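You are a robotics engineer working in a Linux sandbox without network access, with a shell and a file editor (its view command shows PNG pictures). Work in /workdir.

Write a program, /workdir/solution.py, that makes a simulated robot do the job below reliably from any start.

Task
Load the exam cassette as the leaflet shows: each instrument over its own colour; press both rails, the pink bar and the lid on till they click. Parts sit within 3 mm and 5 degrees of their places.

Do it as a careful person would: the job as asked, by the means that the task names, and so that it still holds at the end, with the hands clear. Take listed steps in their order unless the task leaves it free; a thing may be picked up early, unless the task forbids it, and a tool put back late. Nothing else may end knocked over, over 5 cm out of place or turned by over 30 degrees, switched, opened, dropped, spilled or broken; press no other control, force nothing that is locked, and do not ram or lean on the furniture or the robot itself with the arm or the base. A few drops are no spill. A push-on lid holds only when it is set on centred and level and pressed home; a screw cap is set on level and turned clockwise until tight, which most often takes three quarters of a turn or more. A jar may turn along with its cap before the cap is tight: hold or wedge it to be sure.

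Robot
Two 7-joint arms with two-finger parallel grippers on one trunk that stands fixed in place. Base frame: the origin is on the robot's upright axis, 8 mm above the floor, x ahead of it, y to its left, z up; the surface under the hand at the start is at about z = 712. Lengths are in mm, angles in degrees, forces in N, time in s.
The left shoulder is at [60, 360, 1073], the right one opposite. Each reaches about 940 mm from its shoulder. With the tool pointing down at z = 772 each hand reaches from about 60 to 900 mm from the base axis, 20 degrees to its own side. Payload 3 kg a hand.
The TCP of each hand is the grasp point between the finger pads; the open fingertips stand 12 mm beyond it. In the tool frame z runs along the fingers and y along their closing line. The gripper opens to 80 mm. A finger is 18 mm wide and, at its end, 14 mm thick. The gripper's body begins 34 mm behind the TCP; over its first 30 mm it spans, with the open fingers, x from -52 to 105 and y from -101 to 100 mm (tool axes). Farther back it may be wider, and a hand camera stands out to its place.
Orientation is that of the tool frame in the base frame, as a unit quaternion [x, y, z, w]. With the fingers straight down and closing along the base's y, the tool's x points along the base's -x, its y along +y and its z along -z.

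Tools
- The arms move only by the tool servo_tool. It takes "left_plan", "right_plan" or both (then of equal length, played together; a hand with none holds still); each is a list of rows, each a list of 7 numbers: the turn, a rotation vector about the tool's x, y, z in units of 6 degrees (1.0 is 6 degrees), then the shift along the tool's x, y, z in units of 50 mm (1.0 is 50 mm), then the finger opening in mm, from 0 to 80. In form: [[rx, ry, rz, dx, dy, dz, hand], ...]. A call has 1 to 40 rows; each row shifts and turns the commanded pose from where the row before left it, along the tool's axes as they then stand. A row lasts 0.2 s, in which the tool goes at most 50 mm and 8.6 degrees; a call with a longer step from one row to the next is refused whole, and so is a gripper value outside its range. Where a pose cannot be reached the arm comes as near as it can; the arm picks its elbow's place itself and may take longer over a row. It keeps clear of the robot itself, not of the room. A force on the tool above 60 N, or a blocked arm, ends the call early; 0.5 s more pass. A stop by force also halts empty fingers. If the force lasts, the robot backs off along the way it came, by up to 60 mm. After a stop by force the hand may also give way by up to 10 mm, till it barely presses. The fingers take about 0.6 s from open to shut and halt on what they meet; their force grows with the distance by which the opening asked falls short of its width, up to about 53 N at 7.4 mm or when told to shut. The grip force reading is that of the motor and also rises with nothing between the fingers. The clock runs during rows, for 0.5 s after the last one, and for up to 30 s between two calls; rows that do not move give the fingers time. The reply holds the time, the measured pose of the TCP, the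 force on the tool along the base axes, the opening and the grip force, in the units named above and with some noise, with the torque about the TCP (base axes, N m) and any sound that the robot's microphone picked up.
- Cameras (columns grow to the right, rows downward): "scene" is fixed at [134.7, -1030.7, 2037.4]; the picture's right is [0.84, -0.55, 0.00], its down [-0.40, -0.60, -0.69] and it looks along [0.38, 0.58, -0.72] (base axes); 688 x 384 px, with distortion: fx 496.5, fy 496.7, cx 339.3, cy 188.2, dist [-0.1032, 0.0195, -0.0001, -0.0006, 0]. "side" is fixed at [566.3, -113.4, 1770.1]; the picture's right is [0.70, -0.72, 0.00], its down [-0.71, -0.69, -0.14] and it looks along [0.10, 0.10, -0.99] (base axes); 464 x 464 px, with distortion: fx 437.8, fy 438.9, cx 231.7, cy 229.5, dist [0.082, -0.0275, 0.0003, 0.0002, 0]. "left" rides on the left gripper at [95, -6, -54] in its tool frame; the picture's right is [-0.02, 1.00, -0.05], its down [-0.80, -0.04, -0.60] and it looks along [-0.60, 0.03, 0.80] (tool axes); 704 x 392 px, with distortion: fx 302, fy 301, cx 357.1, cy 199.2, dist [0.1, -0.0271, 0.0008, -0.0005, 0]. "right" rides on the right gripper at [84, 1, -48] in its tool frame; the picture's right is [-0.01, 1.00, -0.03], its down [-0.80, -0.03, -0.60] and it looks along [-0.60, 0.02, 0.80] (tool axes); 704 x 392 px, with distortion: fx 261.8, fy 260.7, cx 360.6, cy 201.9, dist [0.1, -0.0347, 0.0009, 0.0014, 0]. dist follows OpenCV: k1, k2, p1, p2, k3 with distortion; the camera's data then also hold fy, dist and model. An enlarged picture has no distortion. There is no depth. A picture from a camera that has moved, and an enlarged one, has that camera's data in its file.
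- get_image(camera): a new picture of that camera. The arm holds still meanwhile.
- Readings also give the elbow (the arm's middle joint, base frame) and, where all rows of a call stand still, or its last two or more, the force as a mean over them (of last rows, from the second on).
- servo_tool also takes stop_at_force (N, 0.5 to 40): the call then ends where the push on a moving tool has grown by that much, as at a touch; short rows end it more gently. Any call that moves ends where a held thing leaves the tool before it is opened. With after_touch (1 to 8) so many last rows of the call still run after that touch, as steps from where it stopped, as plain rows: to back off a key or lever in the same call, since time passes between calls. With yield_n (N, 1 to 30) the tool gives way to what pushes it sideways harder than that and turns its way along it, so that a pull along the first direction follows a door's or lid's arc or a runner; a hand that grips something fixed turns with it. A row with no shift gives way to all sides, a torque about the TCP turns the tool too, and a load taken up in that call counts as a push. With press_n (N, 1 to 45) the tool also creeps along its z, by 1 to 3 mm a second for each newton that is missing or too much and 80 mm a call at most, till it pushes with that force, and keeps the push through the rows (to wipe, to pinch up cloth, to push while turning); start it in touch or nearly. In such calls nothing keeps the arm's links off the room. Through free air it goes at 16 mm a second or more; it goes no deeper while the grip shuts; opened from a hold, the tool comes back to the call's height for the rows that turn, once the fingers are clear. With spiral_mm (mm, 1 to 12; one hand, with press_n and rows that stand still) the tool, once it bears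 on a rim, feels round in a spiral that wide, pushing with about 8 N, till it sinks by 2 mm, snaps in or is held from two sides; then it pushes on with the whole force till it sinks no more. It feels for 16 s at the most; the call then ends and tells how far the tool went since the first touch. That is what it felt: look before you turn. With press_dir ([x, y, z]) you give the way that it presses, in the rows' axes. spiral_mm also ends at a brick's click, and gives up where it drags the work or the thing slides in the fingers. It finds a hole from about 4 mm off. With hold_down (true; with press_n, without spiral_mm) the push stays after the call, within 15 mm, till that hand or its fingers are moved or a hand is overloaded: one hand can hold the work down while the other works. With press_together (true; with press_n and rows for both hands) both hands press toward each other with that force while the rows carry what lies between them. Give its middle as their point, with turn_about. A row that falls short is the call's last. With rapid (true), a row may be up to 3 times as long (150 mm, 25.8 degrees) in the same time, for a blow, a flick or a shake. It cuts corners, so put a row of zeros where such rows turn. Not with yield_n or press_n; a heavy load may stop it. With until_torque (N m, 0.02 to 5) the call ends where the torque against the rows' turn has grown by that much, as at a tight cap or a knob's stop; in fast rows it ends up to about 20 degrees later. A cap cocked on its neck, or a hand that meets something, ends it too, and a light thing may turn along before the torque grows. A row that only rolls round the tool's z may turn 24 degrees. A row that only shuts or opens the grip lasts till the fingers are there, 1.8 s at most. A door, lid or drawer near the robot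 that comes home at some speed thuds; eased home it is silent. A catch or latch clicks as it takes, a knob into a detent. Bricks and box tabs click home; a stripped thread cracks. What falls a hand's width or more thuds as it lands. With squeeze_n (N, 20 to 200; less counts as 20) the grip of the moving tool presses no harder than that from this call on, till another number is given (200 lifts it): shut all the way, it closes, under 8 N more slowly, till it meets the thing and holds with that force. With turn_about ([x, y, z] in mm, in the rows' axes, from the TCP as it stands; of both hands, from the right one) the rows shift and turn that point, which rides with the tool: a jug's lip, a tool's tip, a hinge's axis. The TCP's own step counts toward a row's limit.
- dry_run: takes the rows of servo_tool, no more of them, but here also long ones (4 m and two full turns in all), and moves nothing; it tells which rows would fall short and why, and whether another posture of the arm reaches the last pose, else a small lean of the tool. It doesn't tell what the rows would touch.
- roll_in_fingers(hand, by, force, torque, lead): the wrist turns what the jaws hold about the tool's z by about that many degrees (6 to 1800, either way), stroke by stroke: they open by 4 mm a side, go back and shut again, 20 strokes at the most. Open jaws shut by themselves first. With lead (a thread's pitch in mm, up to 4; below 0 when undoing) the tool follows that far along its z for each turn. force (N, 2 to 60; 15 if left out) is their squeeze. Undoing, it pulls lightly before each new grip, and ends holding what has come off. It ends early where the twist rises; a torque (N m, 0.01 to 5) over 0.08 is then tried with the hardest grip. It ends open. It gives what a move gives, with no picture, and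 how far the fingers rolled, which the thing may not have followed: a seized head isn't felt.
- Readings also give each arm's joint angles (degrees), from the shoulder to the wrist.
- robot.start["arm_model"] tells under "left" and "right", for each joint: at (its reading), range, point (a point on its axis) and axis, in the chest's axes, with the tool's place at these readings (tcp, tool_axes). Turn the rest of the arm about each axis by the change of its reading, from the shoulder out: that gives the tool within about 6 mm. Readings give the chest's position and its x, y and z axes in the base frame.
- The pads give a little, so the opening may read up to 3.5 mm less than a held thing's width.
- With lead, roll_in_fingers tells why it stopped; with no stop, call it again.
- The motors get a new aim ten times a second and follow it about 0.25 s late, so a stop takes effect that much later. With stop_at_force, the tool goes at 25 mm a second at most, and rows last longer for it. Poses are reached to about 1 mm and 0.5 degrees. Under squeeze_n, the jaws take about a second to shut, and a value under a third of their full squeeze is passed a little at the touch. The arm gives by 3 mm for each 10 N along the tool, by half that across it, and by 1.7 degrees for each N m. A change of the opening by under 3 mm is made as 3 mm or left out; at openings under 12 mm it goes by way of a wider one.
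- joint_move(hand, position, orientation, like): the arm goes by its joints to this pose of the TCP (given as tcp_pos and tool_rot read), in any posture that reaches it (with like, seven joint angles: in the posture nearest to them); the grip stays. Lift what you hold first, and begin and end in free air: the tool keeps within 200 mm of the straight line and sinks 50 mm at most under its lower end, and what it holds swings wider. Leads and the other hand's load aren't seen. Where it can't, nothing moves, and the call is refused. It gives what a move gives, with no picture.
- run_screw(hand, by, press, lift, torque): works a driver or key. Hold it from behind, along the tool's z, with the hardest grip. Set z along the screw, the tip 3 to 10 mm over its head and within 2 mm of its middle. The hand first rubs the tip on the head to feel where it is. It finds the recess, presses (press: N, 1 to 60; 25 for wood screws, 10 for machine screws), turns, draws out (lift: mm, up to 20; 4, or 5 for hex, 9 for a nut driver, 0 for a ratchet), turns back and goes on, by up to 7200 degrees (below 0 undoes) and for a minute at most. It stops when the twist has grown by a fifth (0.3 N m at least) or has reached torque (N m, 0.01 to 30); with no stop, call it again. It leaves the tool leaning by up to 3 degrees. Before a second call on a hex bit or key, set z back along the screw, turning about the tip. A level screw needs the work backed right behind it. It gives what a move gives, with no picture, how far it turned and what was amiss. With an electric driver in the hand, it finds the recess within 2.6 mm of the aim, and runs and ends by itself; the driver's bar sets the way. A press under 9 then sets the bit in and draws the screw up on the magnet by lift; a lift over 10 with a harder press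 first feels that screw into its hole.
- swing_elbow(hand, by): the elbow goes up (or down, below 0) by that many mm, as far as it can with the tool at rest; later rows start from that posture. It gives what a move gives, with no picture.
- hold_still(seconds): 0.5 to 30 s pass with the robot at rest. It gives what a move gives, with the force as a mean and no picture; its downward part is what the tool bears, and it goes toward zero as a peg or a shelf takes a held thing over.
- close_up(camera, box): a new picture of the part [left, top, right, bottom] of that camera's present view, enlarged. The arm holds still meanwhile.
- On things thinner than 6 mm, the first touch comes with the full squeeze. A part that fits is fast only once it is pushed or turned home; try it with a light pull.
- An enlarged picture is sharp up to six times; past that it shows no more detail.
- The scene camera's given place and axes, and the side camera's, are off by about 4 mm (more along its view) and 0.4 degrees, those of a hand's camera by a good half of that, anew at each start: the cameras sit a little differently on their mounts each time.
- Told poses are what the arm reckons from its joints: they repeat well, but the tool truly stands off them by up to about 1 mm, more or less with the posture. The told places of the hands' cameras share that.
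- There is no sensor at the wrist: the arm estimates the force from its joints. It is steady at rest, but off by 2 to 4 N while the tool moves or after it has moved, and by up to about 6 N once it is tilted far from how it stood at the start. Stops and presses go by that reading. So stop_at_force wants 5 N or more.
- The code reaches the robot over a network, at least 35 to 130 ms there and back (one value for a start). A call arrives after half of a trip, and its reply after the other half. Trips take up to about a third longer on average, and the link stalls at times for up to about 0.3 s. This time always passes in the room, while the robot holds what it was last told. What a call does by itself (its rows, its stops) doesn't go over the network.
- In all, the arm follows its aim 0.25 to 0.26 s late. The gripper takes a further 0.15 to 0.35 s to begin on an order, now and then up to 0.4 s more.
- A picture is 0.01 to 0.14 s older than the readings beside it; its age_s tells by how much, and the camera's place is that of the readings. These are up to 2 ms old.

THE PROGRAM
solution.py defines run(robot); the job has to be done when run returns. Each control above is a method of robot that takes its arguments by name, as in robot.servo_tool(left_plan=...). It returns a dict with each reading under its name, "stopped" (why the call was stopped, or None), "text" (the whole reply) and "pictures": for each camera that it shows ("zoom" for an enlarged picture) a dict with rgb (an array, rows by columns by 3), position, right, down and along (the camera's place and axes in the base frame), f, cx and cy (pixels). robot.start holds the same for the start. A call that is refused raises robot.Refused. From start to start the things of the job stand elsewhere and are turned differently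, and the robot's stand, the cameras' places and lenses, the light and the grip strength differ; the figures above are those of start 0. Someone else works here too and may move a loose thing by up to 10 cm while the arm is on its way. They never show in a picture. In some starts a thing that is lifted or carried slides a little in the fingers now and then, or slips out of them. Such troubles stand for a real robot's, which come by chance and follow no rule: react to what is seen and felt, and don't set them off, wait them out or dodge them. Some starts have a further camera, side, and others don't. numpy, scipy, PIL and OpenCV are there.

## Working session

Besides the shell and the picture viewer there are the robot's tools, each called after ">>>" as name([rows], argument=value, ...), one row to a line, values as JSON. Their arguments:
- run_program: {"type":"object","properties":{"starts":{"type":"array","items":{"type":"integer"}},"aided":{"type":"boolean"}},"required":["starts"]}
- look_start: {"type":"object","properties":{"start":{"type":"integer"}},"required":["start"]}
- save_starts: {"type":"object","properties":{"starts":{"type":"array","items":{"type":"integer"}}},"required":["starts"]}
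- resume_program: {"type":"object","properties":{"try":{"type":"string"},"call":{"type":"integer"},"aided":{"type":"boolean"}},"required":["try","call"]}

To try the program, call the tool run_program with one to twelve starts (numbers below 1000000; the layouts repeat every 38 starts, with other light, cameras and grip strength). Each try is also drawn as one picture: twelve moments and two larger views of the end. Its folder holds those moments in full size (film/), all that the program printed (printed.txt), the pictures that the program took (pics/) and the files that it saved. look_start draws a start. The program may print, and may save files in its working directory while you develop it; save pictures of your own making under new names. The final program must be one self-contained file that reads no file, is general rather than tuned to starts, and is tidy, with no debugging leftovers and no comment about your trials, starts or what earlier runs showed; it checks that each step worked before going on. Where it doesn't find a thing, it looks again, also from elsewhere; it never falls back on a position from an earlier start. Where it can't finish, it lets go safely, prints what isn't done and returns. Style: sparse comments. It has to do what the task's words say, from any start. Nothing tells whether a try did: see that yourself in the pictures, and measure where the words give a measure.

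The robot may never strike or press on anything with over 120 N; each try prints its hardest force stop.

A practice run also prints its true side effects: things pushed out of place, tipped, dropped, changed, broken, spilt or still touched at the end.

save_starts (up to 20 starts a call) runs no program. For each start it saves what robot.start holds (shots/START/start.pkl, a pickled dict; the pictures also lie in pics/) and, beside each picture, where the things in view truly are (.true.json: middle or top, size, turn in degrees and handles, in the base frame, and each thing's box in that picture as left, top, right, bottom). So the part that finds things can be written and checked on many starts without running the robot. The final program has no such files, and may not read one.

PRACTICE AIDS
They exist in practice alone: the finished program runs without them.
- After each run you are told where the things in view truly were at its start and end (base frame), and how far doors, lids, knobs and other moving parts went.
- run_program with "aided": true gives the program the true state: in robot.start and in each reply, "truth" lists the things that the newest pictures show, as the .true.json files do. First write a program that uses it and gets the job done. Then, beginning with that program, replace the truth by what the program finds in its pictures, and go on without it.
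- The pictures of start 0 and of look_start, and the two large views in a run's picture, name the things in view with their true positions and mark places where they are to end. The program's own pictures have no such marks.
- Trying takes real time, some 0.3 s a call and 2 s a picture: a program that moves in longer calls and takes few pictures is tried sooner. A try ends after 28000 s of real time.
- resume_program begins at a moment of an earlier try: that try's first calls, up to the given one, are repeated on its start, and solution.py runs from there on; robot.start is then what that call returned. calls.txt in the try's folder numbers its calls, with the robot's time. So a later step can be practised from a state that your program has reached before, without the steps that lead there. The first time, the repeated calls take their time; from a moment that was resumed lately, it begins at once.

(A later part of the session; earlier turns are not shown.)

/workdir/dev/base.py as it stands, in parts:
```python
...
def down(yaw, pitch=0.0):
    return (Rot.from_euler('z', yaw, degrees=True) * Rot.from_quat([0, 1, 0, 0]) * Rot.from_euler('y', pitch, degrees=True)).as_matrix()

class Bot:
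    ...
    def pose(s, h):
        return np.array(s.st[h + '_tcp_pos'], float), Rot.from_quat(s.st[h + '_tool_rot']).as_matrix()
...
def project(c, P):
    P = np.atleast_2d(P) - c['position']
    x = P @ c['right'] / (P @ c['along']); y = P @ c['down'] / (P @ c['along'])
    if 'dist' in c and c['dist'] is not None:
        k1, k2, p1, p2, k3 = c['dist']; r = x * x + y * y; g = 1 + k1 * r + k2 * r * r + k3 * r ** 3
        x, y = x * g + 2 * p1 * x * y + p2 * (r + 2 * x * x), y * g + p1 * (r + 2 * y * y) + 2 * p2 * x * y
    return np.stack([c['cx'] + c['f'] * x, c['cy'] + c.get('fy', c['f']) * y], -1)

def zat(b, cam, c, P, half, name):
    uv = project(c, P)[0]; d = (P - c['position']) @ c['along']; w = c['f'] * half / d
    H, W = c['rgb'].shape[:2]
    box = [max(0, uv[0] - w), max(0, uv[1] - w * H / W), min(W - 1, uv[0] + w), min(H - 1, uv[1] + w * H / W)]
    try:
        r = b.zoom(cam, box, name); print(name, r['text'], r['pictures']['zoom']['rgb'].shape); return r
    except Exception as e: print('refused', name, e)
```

View /workdir/out/a.png

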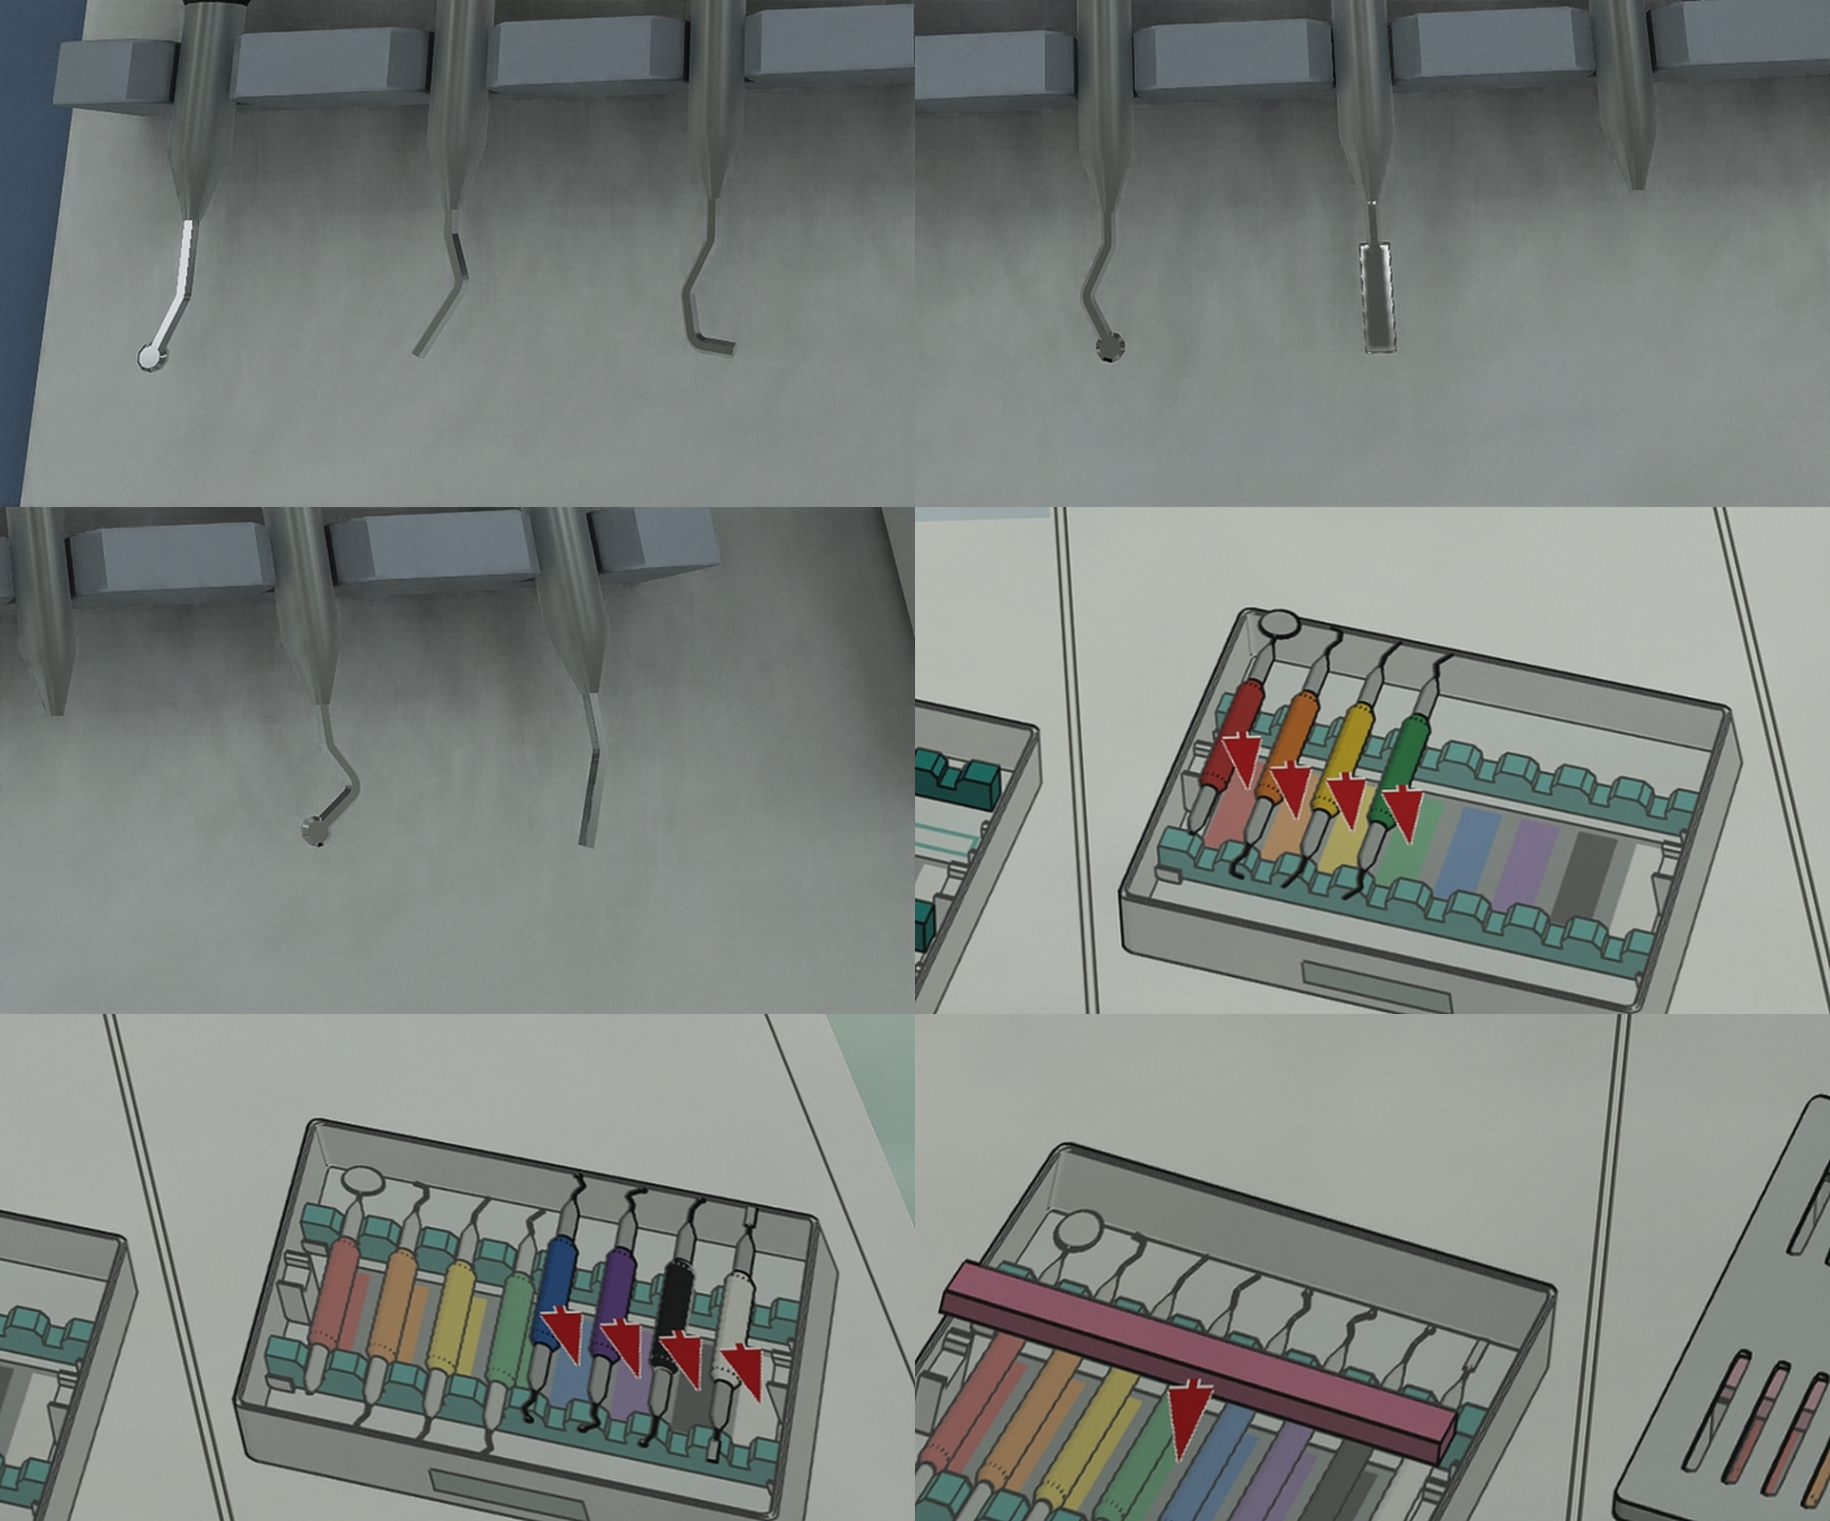

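View /workdir/out/c.png

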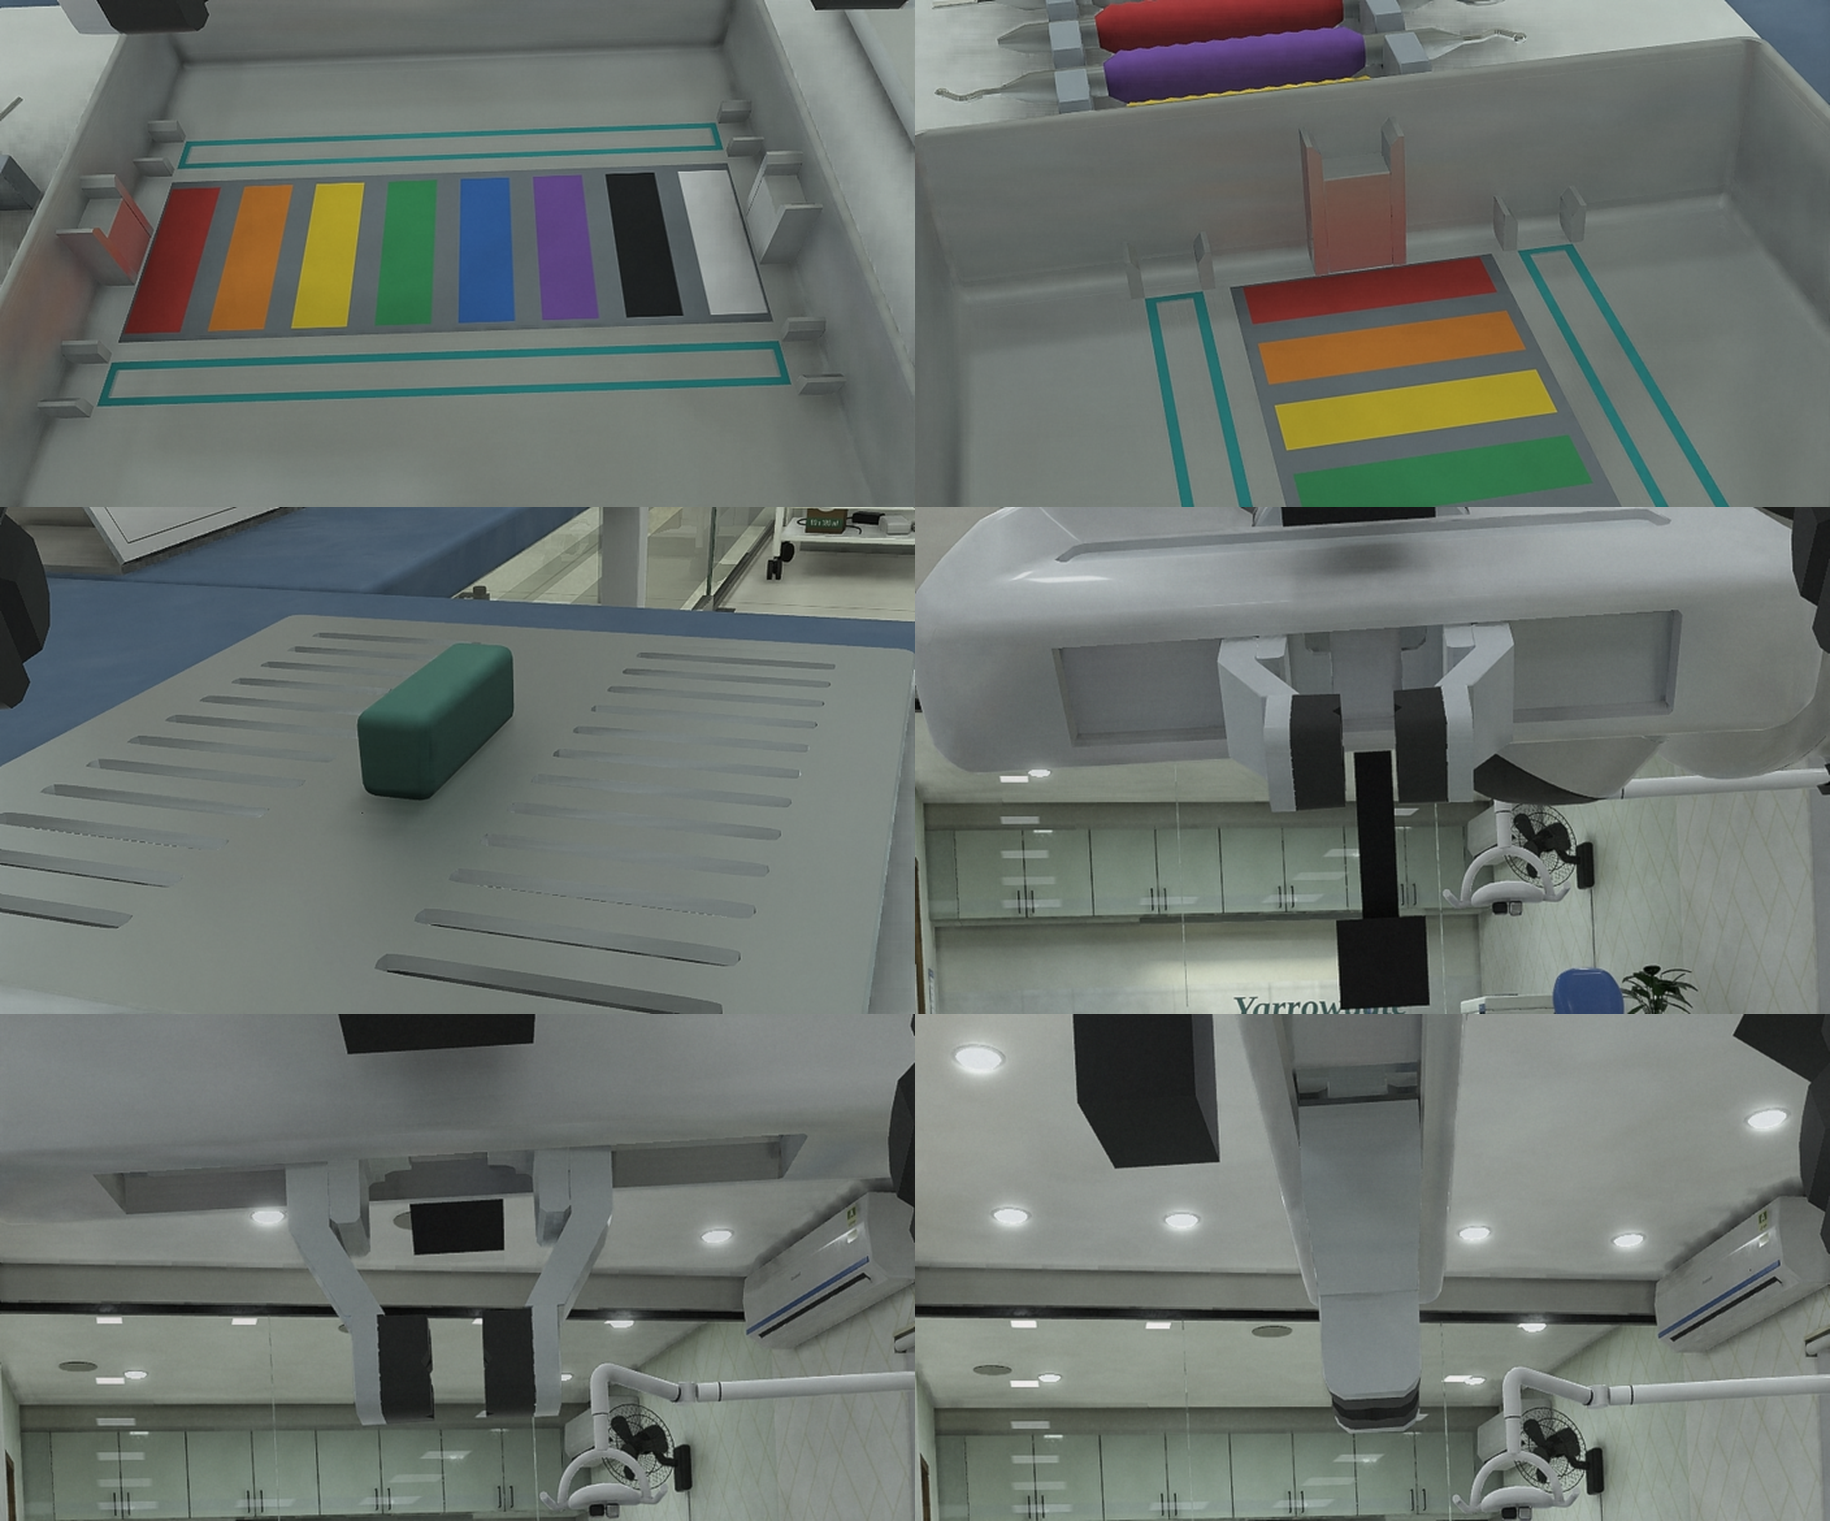

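View /workdir/out/b.png

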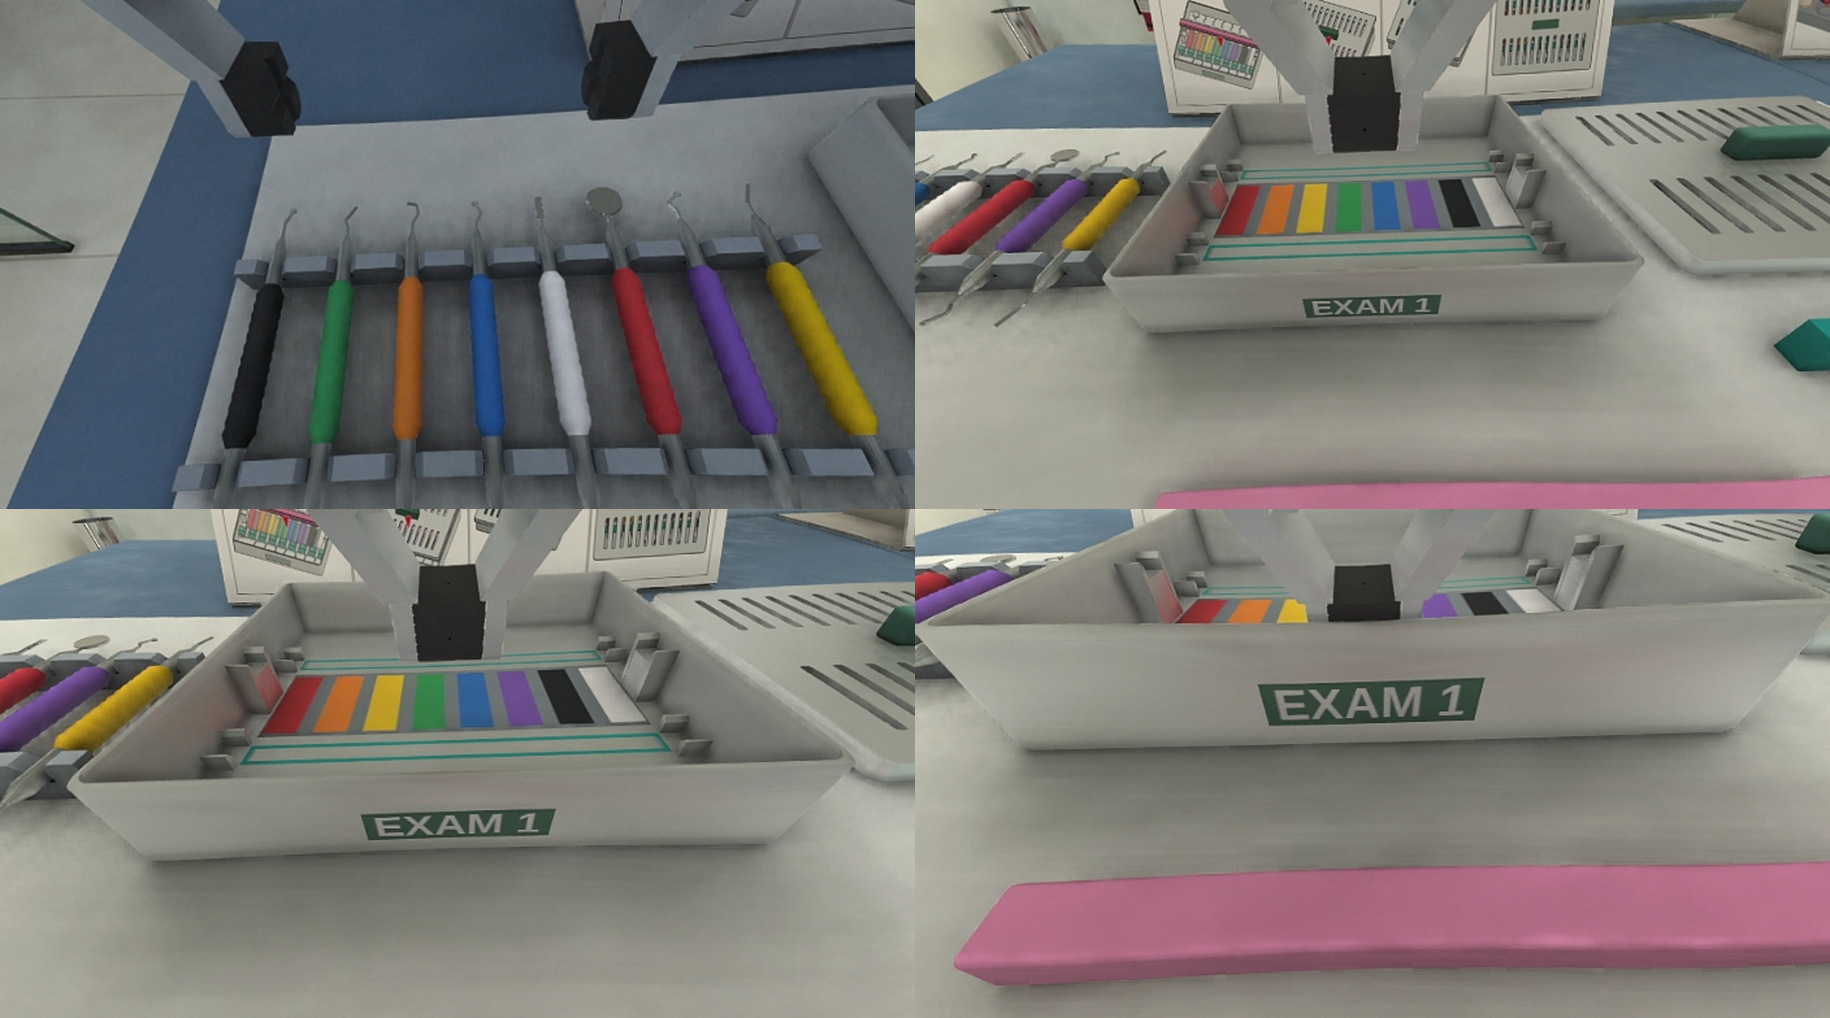

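```bash
cd /workdir; cat > dev/tools.py <<'E'
import numpy as np, pickle, cv2, glob, json, sys
sys.path.insert(0,'/workdir/dev')
from base import project
def load(f):
    d=pickle.load(open(glob.glob(f)[0],'rb')); return list(d['pictures'].values())[0]
def loadpic(f):
    c=json.load(open(f.replace('.png','.json')))
    for k in ('position','right','down','along','dist'):
        if k in c: c[k]=np.array(c[k],float)
    c['rgb']=cv2.imread(f)[...,::-1].copy(); return c
def rect(c,o,ex,ey,xr,yr,s,grid=10):
    xs=np.arange(xr[0],xr[1],1/s); ys=np.arange(yr[1],yr[0],-1/s)
    X,Y=np.meshgrid(xs,ys); P=o+X[...,None]*ex+Y[...,None]*ey
    uv=project(c,P.reshape(-1,3)).reshape(*X.shape,2).astype(np.float32)
    im=cv2.remap(c['rgb'],uv[...,0],uv[...,1],cv2.INTER_LINEAR)[...,::-1].copy()
    if grid:
        for x in range(int(np.ceil(xr[0]/grid))*grid,int(xr[1]),grid):
            for y in range(int(np.ceil(yr[0]/grid))*grid,int(yr[1]),grid):
                cv2.drawMarker(im,(int((x-xr[0])*s),int((yr[1]-y)*s)),(0,0,255) if x%50 or y%50 else (255,255,0),cv2.MARKER_CROSS,5)
            cv2.putText(im,str(x),(int((x-xr[0])*s)-10,12),0,.4,(0,255,255))
        for y in range(int(np.ceil(yr[0]/grid))*grid,int(yr[1]),grid): cv2.putText(im,str(y),(0,int((yr[1]-y)*s)+4),0,.4,(0,255,255))
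    return im
def ray(c,uv):
    d=c['along']+(uv[0]-c['cx'])/c['f']*c['right']+(uv[1]-c['cy'])/c.get('fy',c['f'])*c['down']; return d/np.linalg.norm(d)
def tri(obs):
    A=np.zeros((3,3)); b=np.zeros(3)
    for c,uv in obs:
        d=ray(c,uv); M=np.eye(3)-np.outer(d,d); A+=M; b+=M@c['position']
    P=np.linalg.solve(A,b)
    return P,[np.linalg.norm(np.cross(P-c['position'],ray(c,uv))) for c,uv in obs]
E
cat > dev/m1.py <<'E'
from tools import *
c = np.array([831, -22, 722.]); ex = np.array([np.cos(np.radians(-76)), np.sin(np.radians(-76)), 0]); ey = np.cross([0, 0, 1], ex); ez=np.array([0,0,1.])
a=rect(loadpic('runs/006_start0/pics/015_zoom.png'),c,ex,ey,(-110,110),(-60,60),7)
r=np.array([730,-314,731.5]); e1=np.array([np.cos(np.radians(-70)), np.sin(np.radians(-70)), 0])
b=rect(loadpic('runs/004_start0/pics/016_zoom.png'),r,e1,np.cross(ez,e1),(0,110),(-15,15),14,5)
cv2.imwrite('out/a.png',np.vstack([a,b]))
E
PYTHONPATH=dev python3 dev/m1.py
```

```text
Traceback (most recent call last):
  File "/workdir/dev/m1.py", line 1, in <module>
    from tools import *
  File "/workdir/dev/tools.py", line 1, in <module>
    import numpy as np, pickle, cv2, glob, json, sys
ModuleNotFoundError: No module named 'cv2'
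```

View /workdir/out/a.png

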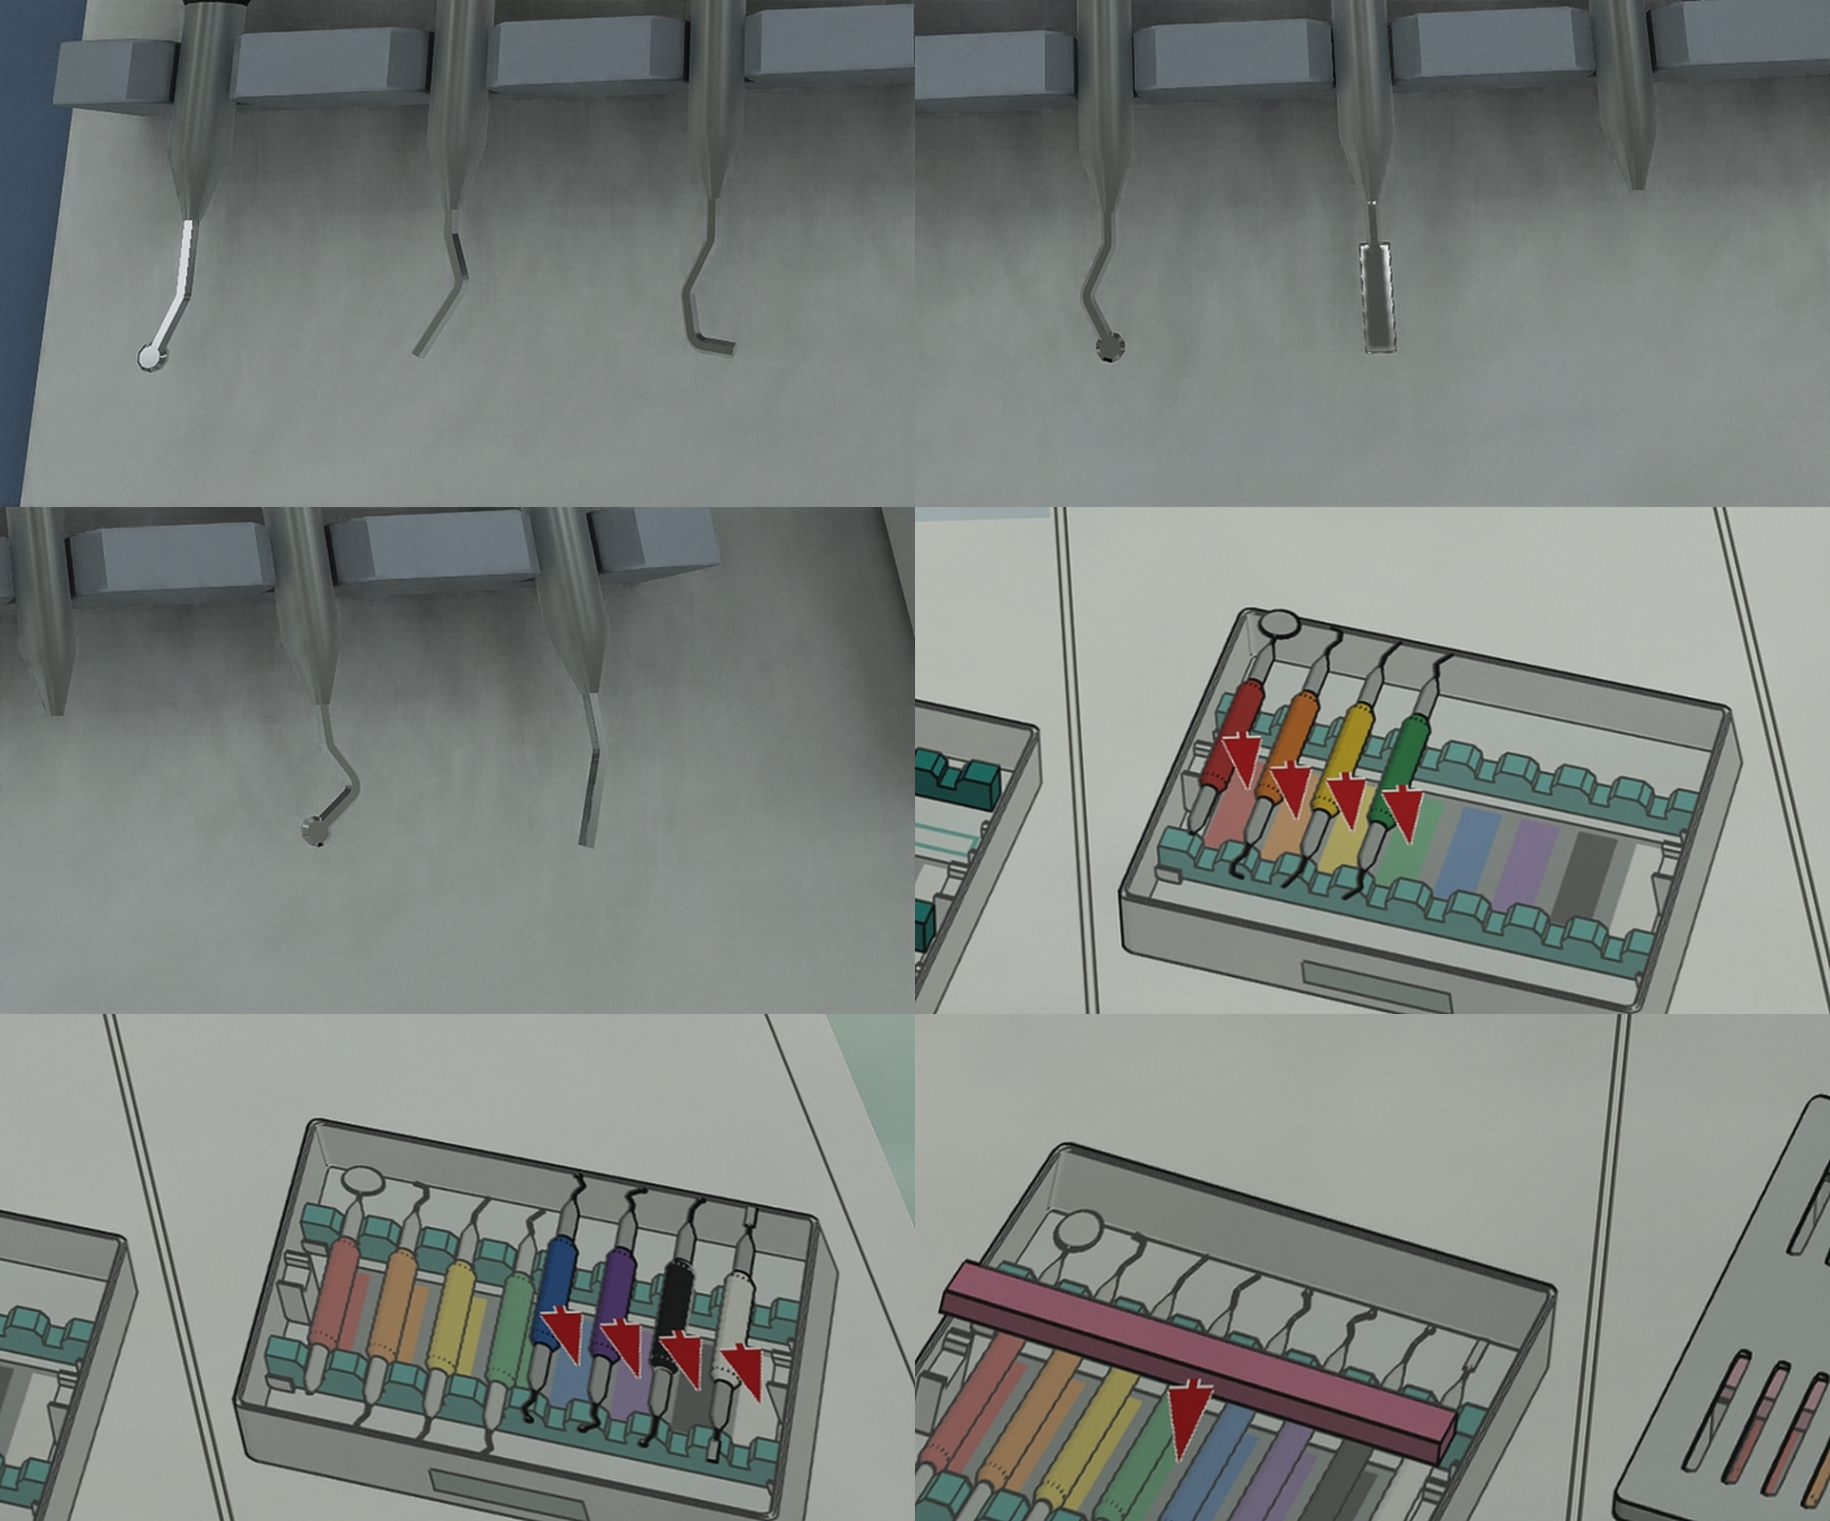

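```bash
cd /workdir; rm out/*.png; python3 dev/m1.py
```

```text
(no output)
```

View /workdir/out/a.png

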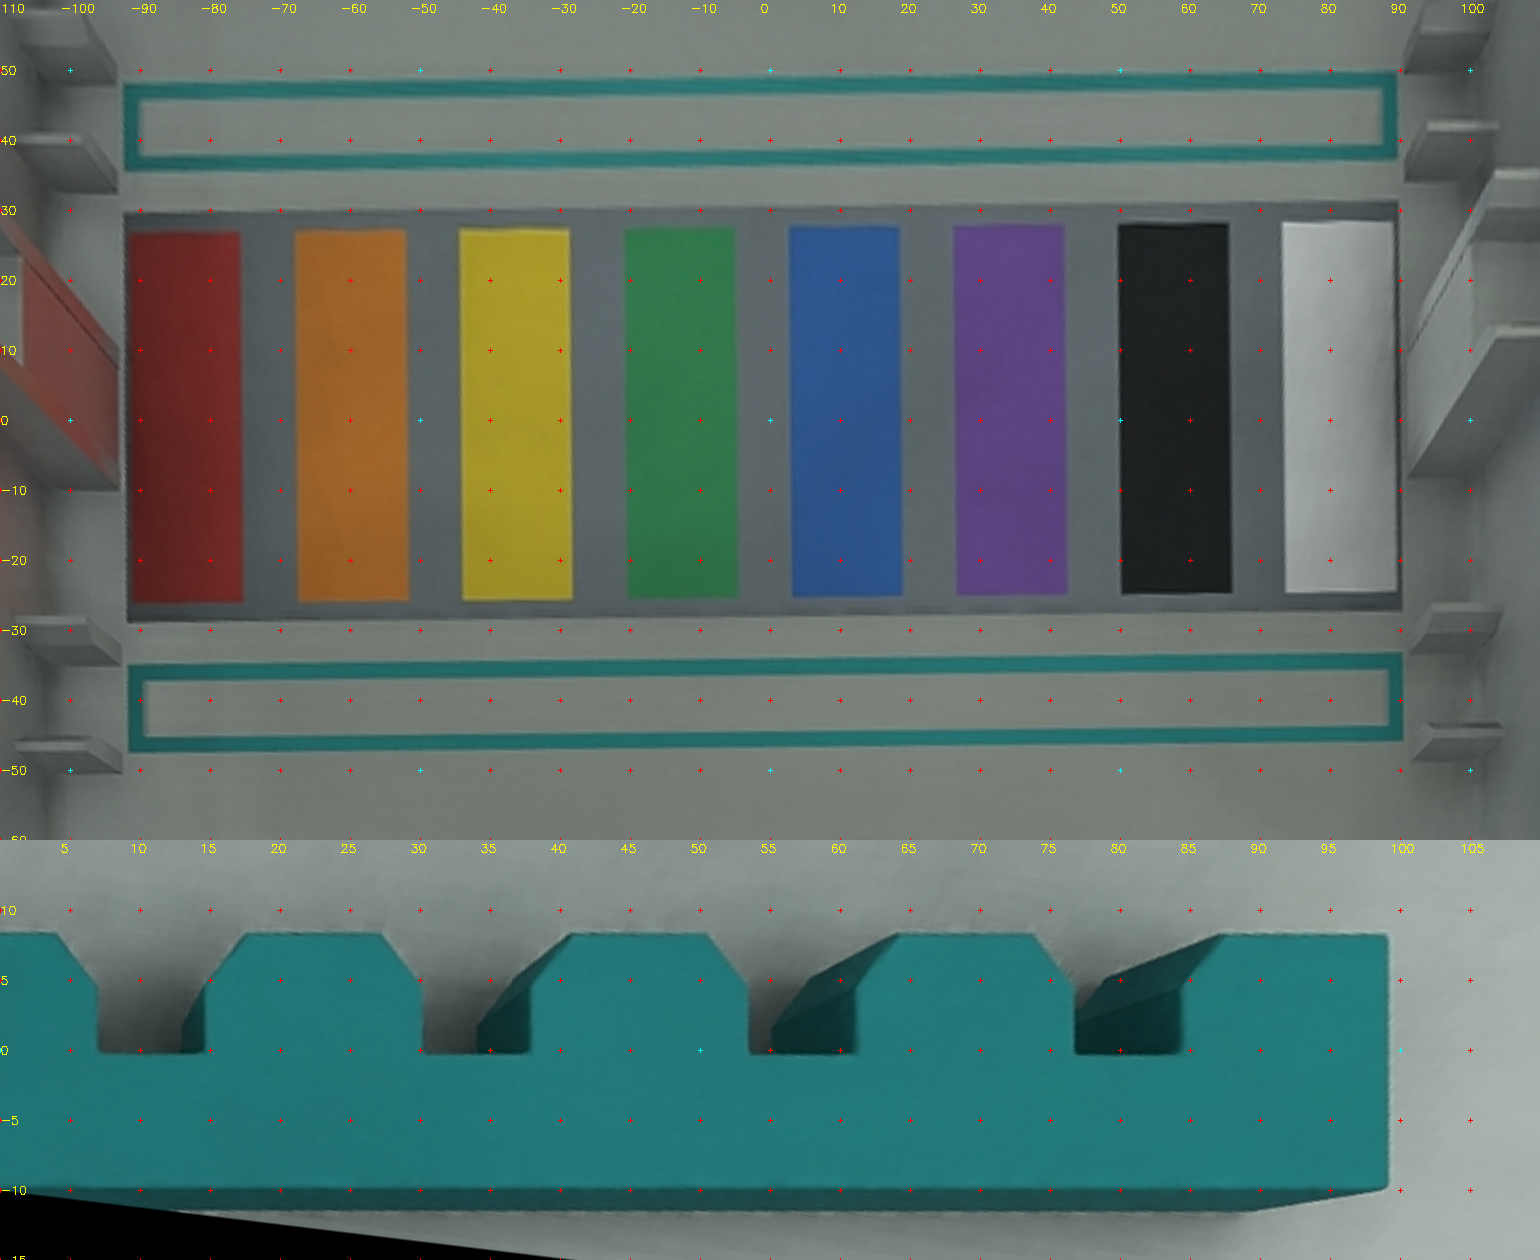

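```bash
cd /workdir; cat dev/base.py > solution.py; cat >> solution.py <<'E'
def run(robot):
    b = Bot(robot)
    h='right'
    cmd = list(b.pose(h)); real = b.pose
    def mv(p, R, tag='', still=0, step=45, **kw):
        b.pose = lambda hh: cmd
        rows = b.rows(h, [(p, R)], step=step) + [[0]*6+[b.gap[h]]]*still
        b.pose = real
        b.st = robot.servo_tool(right_plan=rows, **kw)
        cmd[0], cmd[1] = np.array(p, float), R
        rep(tag)
    def rep(tag):
        q, Q = b.pose(h)
        print(tag, 'err', np.round(q - cmd[0], 1), np.round(np.degrees(Rot.from_matrix(Q @ cmd[1].T).as_rotvec()), 2), 'F', b.st[h + '_ft_force'], b.st['clock'], b.st[h+'_joint angles'][3], b.st[h+'_finger_gap'])
    p = np.array([760, -100, 820.]); R = down(100)
    mv(p, R, 'big')
    for i in range(3): mv(p, R, 'zero')
    b.st = robot.hold_still(seconds=1); rep('hold')
    for i in range(4): p = p + [0.3, 0, 0]; mv(p, R, 'x.3')
    for i in range(4): p = p + [0, 1, 0]; mv(p, R, 'y1')
    for i in range(4): p = p + [0, 0, -3]; mv(p, R, 'z3')
    for i in range(3): p = p + [0, 0, 10]; mv(p, R, 'z10')
    for i in range(3): p = p + [0, 0, -10]; mv(p, R, 'z10 slow', step=1)
    for i in range(3): p = p + [0, 0, 10]; mv(p, R, 'z10 still', still=3)
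    for i in range(3): p = p + [0, 0, -10]; mv(p, R, 'z10 guard', stop_at_force=8)
    for i in range(3): R = down(100 + .2*(i+1)); mv(p, R, 'yaw.2')
    for i in range(3):
        mv(p + [-100, -100, 0], R, 'away'); mv(p, R, 'back')
        b.st = robot.hold_still(seconds=0.5); rep('hold')
    for g in (20, 17, 15, 13, 11, 8, 12):
        b.gap[h] = g; mv(p, R, f'gap{g}')
    r = robot.dry_run(right_plan=[[0,0,0,0,-3,0,20]]); print({k: v for k, v in r.items() if k != 'truth'})
    r = robot.get_image(camera='right'); print(list(r))
E
```

```text
(no output)
```

>>> run_program(starts=[0])

```text
start 0: the program ran to its end; ended at 55 s after 50 calls; force stops 0; side effects: none; picture: runs/007_start0/film.png
truly, at the start (base frame, mm): mouth mirror middle [774.0, 184.0, 733.0], turned -76.0 degrees; sickle explorer middle [741.0, 274.0, 733.0], turned 104.0 degrees; pocket gauge middle [780.0, 120.0, 733.0], turned -76.0 degrees; gum curette middle [733.0, 305.0, 733.0], turned 104.0 degrees; spoon excavator middle [748.0, 243.0, 733.0], turned -76.0 degrees; amalgam packer middle [772.0, 151.0, 733.0], turned -76.0 degrees; liner applicator middle [725.0, 335.0, 733.0], turned 104.0 degrees; composite paddle middle [756.0, 212.0, 733.0], turned -76.0 degrees; notched rail middle [730.0, -314.0, 726.0], turned 110.0 degrees; notched rail middle [792.0, -301.0, 729.0], turned -76.0 degrees; hold-down bar middle [688.0, -95.0, 725.0], turned 104.0 degrees; slotted cassette lid middle [924.0, -267.0, 733.0], turned -76.0 degrees; exam cassette middle [831.0, -22.0, 738.0], turned -76.0 degrees; cassette set-up board middle [808.0, -28.0, 725.0], turned -76.0 degrees
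truly, at the end (base frame, mm): mouth mirror middle [774.0, 184.0, 733.0], turned -76.0 degrees; sickle explorer middle [741.0, 274.0, 733.0], turned 104.0 degrees; pocket gauge middle [780.0, 120.0, 733.0], turned -76.0 degrees; gum curette middle [733.0, 305.0, 733.0], turned 104.0 degrees; spoon excavator middle [748.0, 243.0, 733.0], turned -76.0 degrees; amalgam packer middle [772.0, 151.0, 733.0], turned -76.0 degrees; liner applicator middle [725.0, 335.0, 733.0], turned 104.0 degrees; composite paddle middle [756.0, 212.0, 733.0], turned -76.0 degrees; notched rail middle [730.0, -314.0, 726.0], turned 110.0 degrees; notched rail middle [792.0, -301.0, 729.0], turned -76.0 degrees; hold-down bar middle [688.0, -95.0, 725.0], turned 104.0 degrees; slotted cassette lid middle [924.0, -267.0, 733.0], turned -76.0 degrees; cassette set-up board middle [808.0, -28.0, 725.0], turned -76.0 degrees; exam cassette middle [831.0, -22.0, 738.0], turned -76.0 degrees; cassette leaflet middle [1099.0, 25.0, 847.0], turned -75.0 degrees
4  0.2] [ 0.07  0.09 -0.1 ] F [-1.1, 0.9, 0.3] 26.0 71.7 79.9
z10 still err [0.  0.2 0. ] [ 0.07  0.09 -0.1 ] F [-1.2, -0.9, -0.4] 27.4 72.0 79.9
z10 still err [-0.2 -0.3  0.9] [ 0.07  0.09 -0.1 ] F [2.3, 0.2, -1.0] 28.7 72.5 79.9
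z10 still err [-0.2 -0.2  0.8] [ 0.07  0.09 -0.1 ] F [0.7, -0.1, -0.6] 30.1 72.7 79.9
z10 guard err [-0.2 -0.3  0.4] [ 0.07  0.09 -0.1 ] F [1.2, 1.3, 2.2] 31.0 72.4 79.9
z10 guard err [-0.2 -0.6  0.1] [ 0.07  0.09 -0.1 ] F [1.3, 1.1, 1.8] 32.0 72.2 79.9
z10 guard err [0.1 0.  0.6] [ 0.07  0.09 -0.1 ] F [-0.3, -0.5, 0.4] 32.9 71.7 79.9
yaw.2 err [0.1 0.  0.4] [ 0.07  0.09 -0.3 ] F [0.0, -0.8, 0.4] 33.7 71.7 79.9
yaw.2 err [ 0.1 -0.1  0.4] [ 0.07  0.09 -0.01] F [-0.3, -0.9, -0.1] 34.5 71.7 79.9
yaw.2 err [0.1 0.  0.3] [ 0.07  0.09 -0.21] F [-0.3, -0.9, -0.2] 35.2 71.7 79.9
away err [-0.7  0.2  0.3] [ 0.25 -0.06 -0.21] F [0.8, -0.4, 0.6] 36.6 110.1 79.9
back err [0.2 0.1 0.8] [ 0.06  0.25 -0.21] F [-0.1, -1.2, 0.1] 37.9 71.3 79.9
hold err [ 0.1 -0.1  0.8] [ 0.07  0.09 -0.21] F [1.8, 0.1, 0.5] 39.0 71.7 79.9
away err [-0.5 -0.7  0.4] [ 0.25 -0.06 -0.21] F [0.8, 0.4, -1.4] 40.3 110.1 79.9
back err [-0.1  0.1 -0.2] [ 0.04  0.41 -0.21] F [-0.1, -1.3, -0.3] 41.7 71.4 79.9
hold err [0.1 0.3 0.2] [ 0.07  0.09 -0.21] F [0.0, 0.5, -0.3] 42.7 71.7 79.9
away err [-0.6 -0.1  1. ] [ 0.25 -0.06 -0.21] F [-0.7, 0.2, -0.9] 44.1 110.1 79.9
back err [ 0.2  0.2 -0.3] [ 0.04  0.41 -0.21] F [-0.7, -0.7, -0.9] 45.4 71.2 79.9
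hold err [-0.1  0.2  0. ] [ 0.07  0.09 -0.21] F [-0.2, -0.3, -0.8] 46.5 71.8 79.9
gap20 err [-0.1  0.2  0. ] [ 0.07  0.09 -0.21] F [-0.2, -0.3, -0.9] 48.0 71.8 20.4
gap17 err [-0.1  0.2  0.1] [ 0.07  0.09 -0.21] F [-0.4, -0.3, -0.7] 49.3 71.8 17.4
gap15 err [-0.1  0.2  0.1] [ 0.07  0.09 -0.21] F [-0.3, -0.4, -0.6] 50.6 71.8 14.4
gap13 err [-0.1  0.2  0. ] [ 0.07  0.09 -0.21] F [-0.3, -0.2, -0.8] 51.3 71.8 14.4
gap11 err [-0.1  0.2  0. ] [ 0.07  0.09 -0.21] F [-0.2, -0.2, -0.9] 52.6 71.8 11.5
gap8 err [-0.1  0.2  0. ] [ 0.07  0.09 -0.21] F [0.0, -0.2, -0.8] 53.9 71.8 8.1
gap12 err [-0.1  0.2  0. ] [ 0.07  0.09 -0.21] F [-0.2, -0.5, -0.5] 55.1 71.8 12.2
{'stopped': None, 'text': 'right hand would fall short: row 1 (row 1: the arm is stretched; short by 93.0 mm and 0.0 degrees; no clear posture reaches the last pose from here)', 'right hand would fall short': 'row 1 (row 1: the arm is stretched; short by 93.0 mm and 0.0 degrees; no clear posture reaches the last pose from here)', 'pictures': {}}
['stopped', 'text', 'taken', 'pictures']
```

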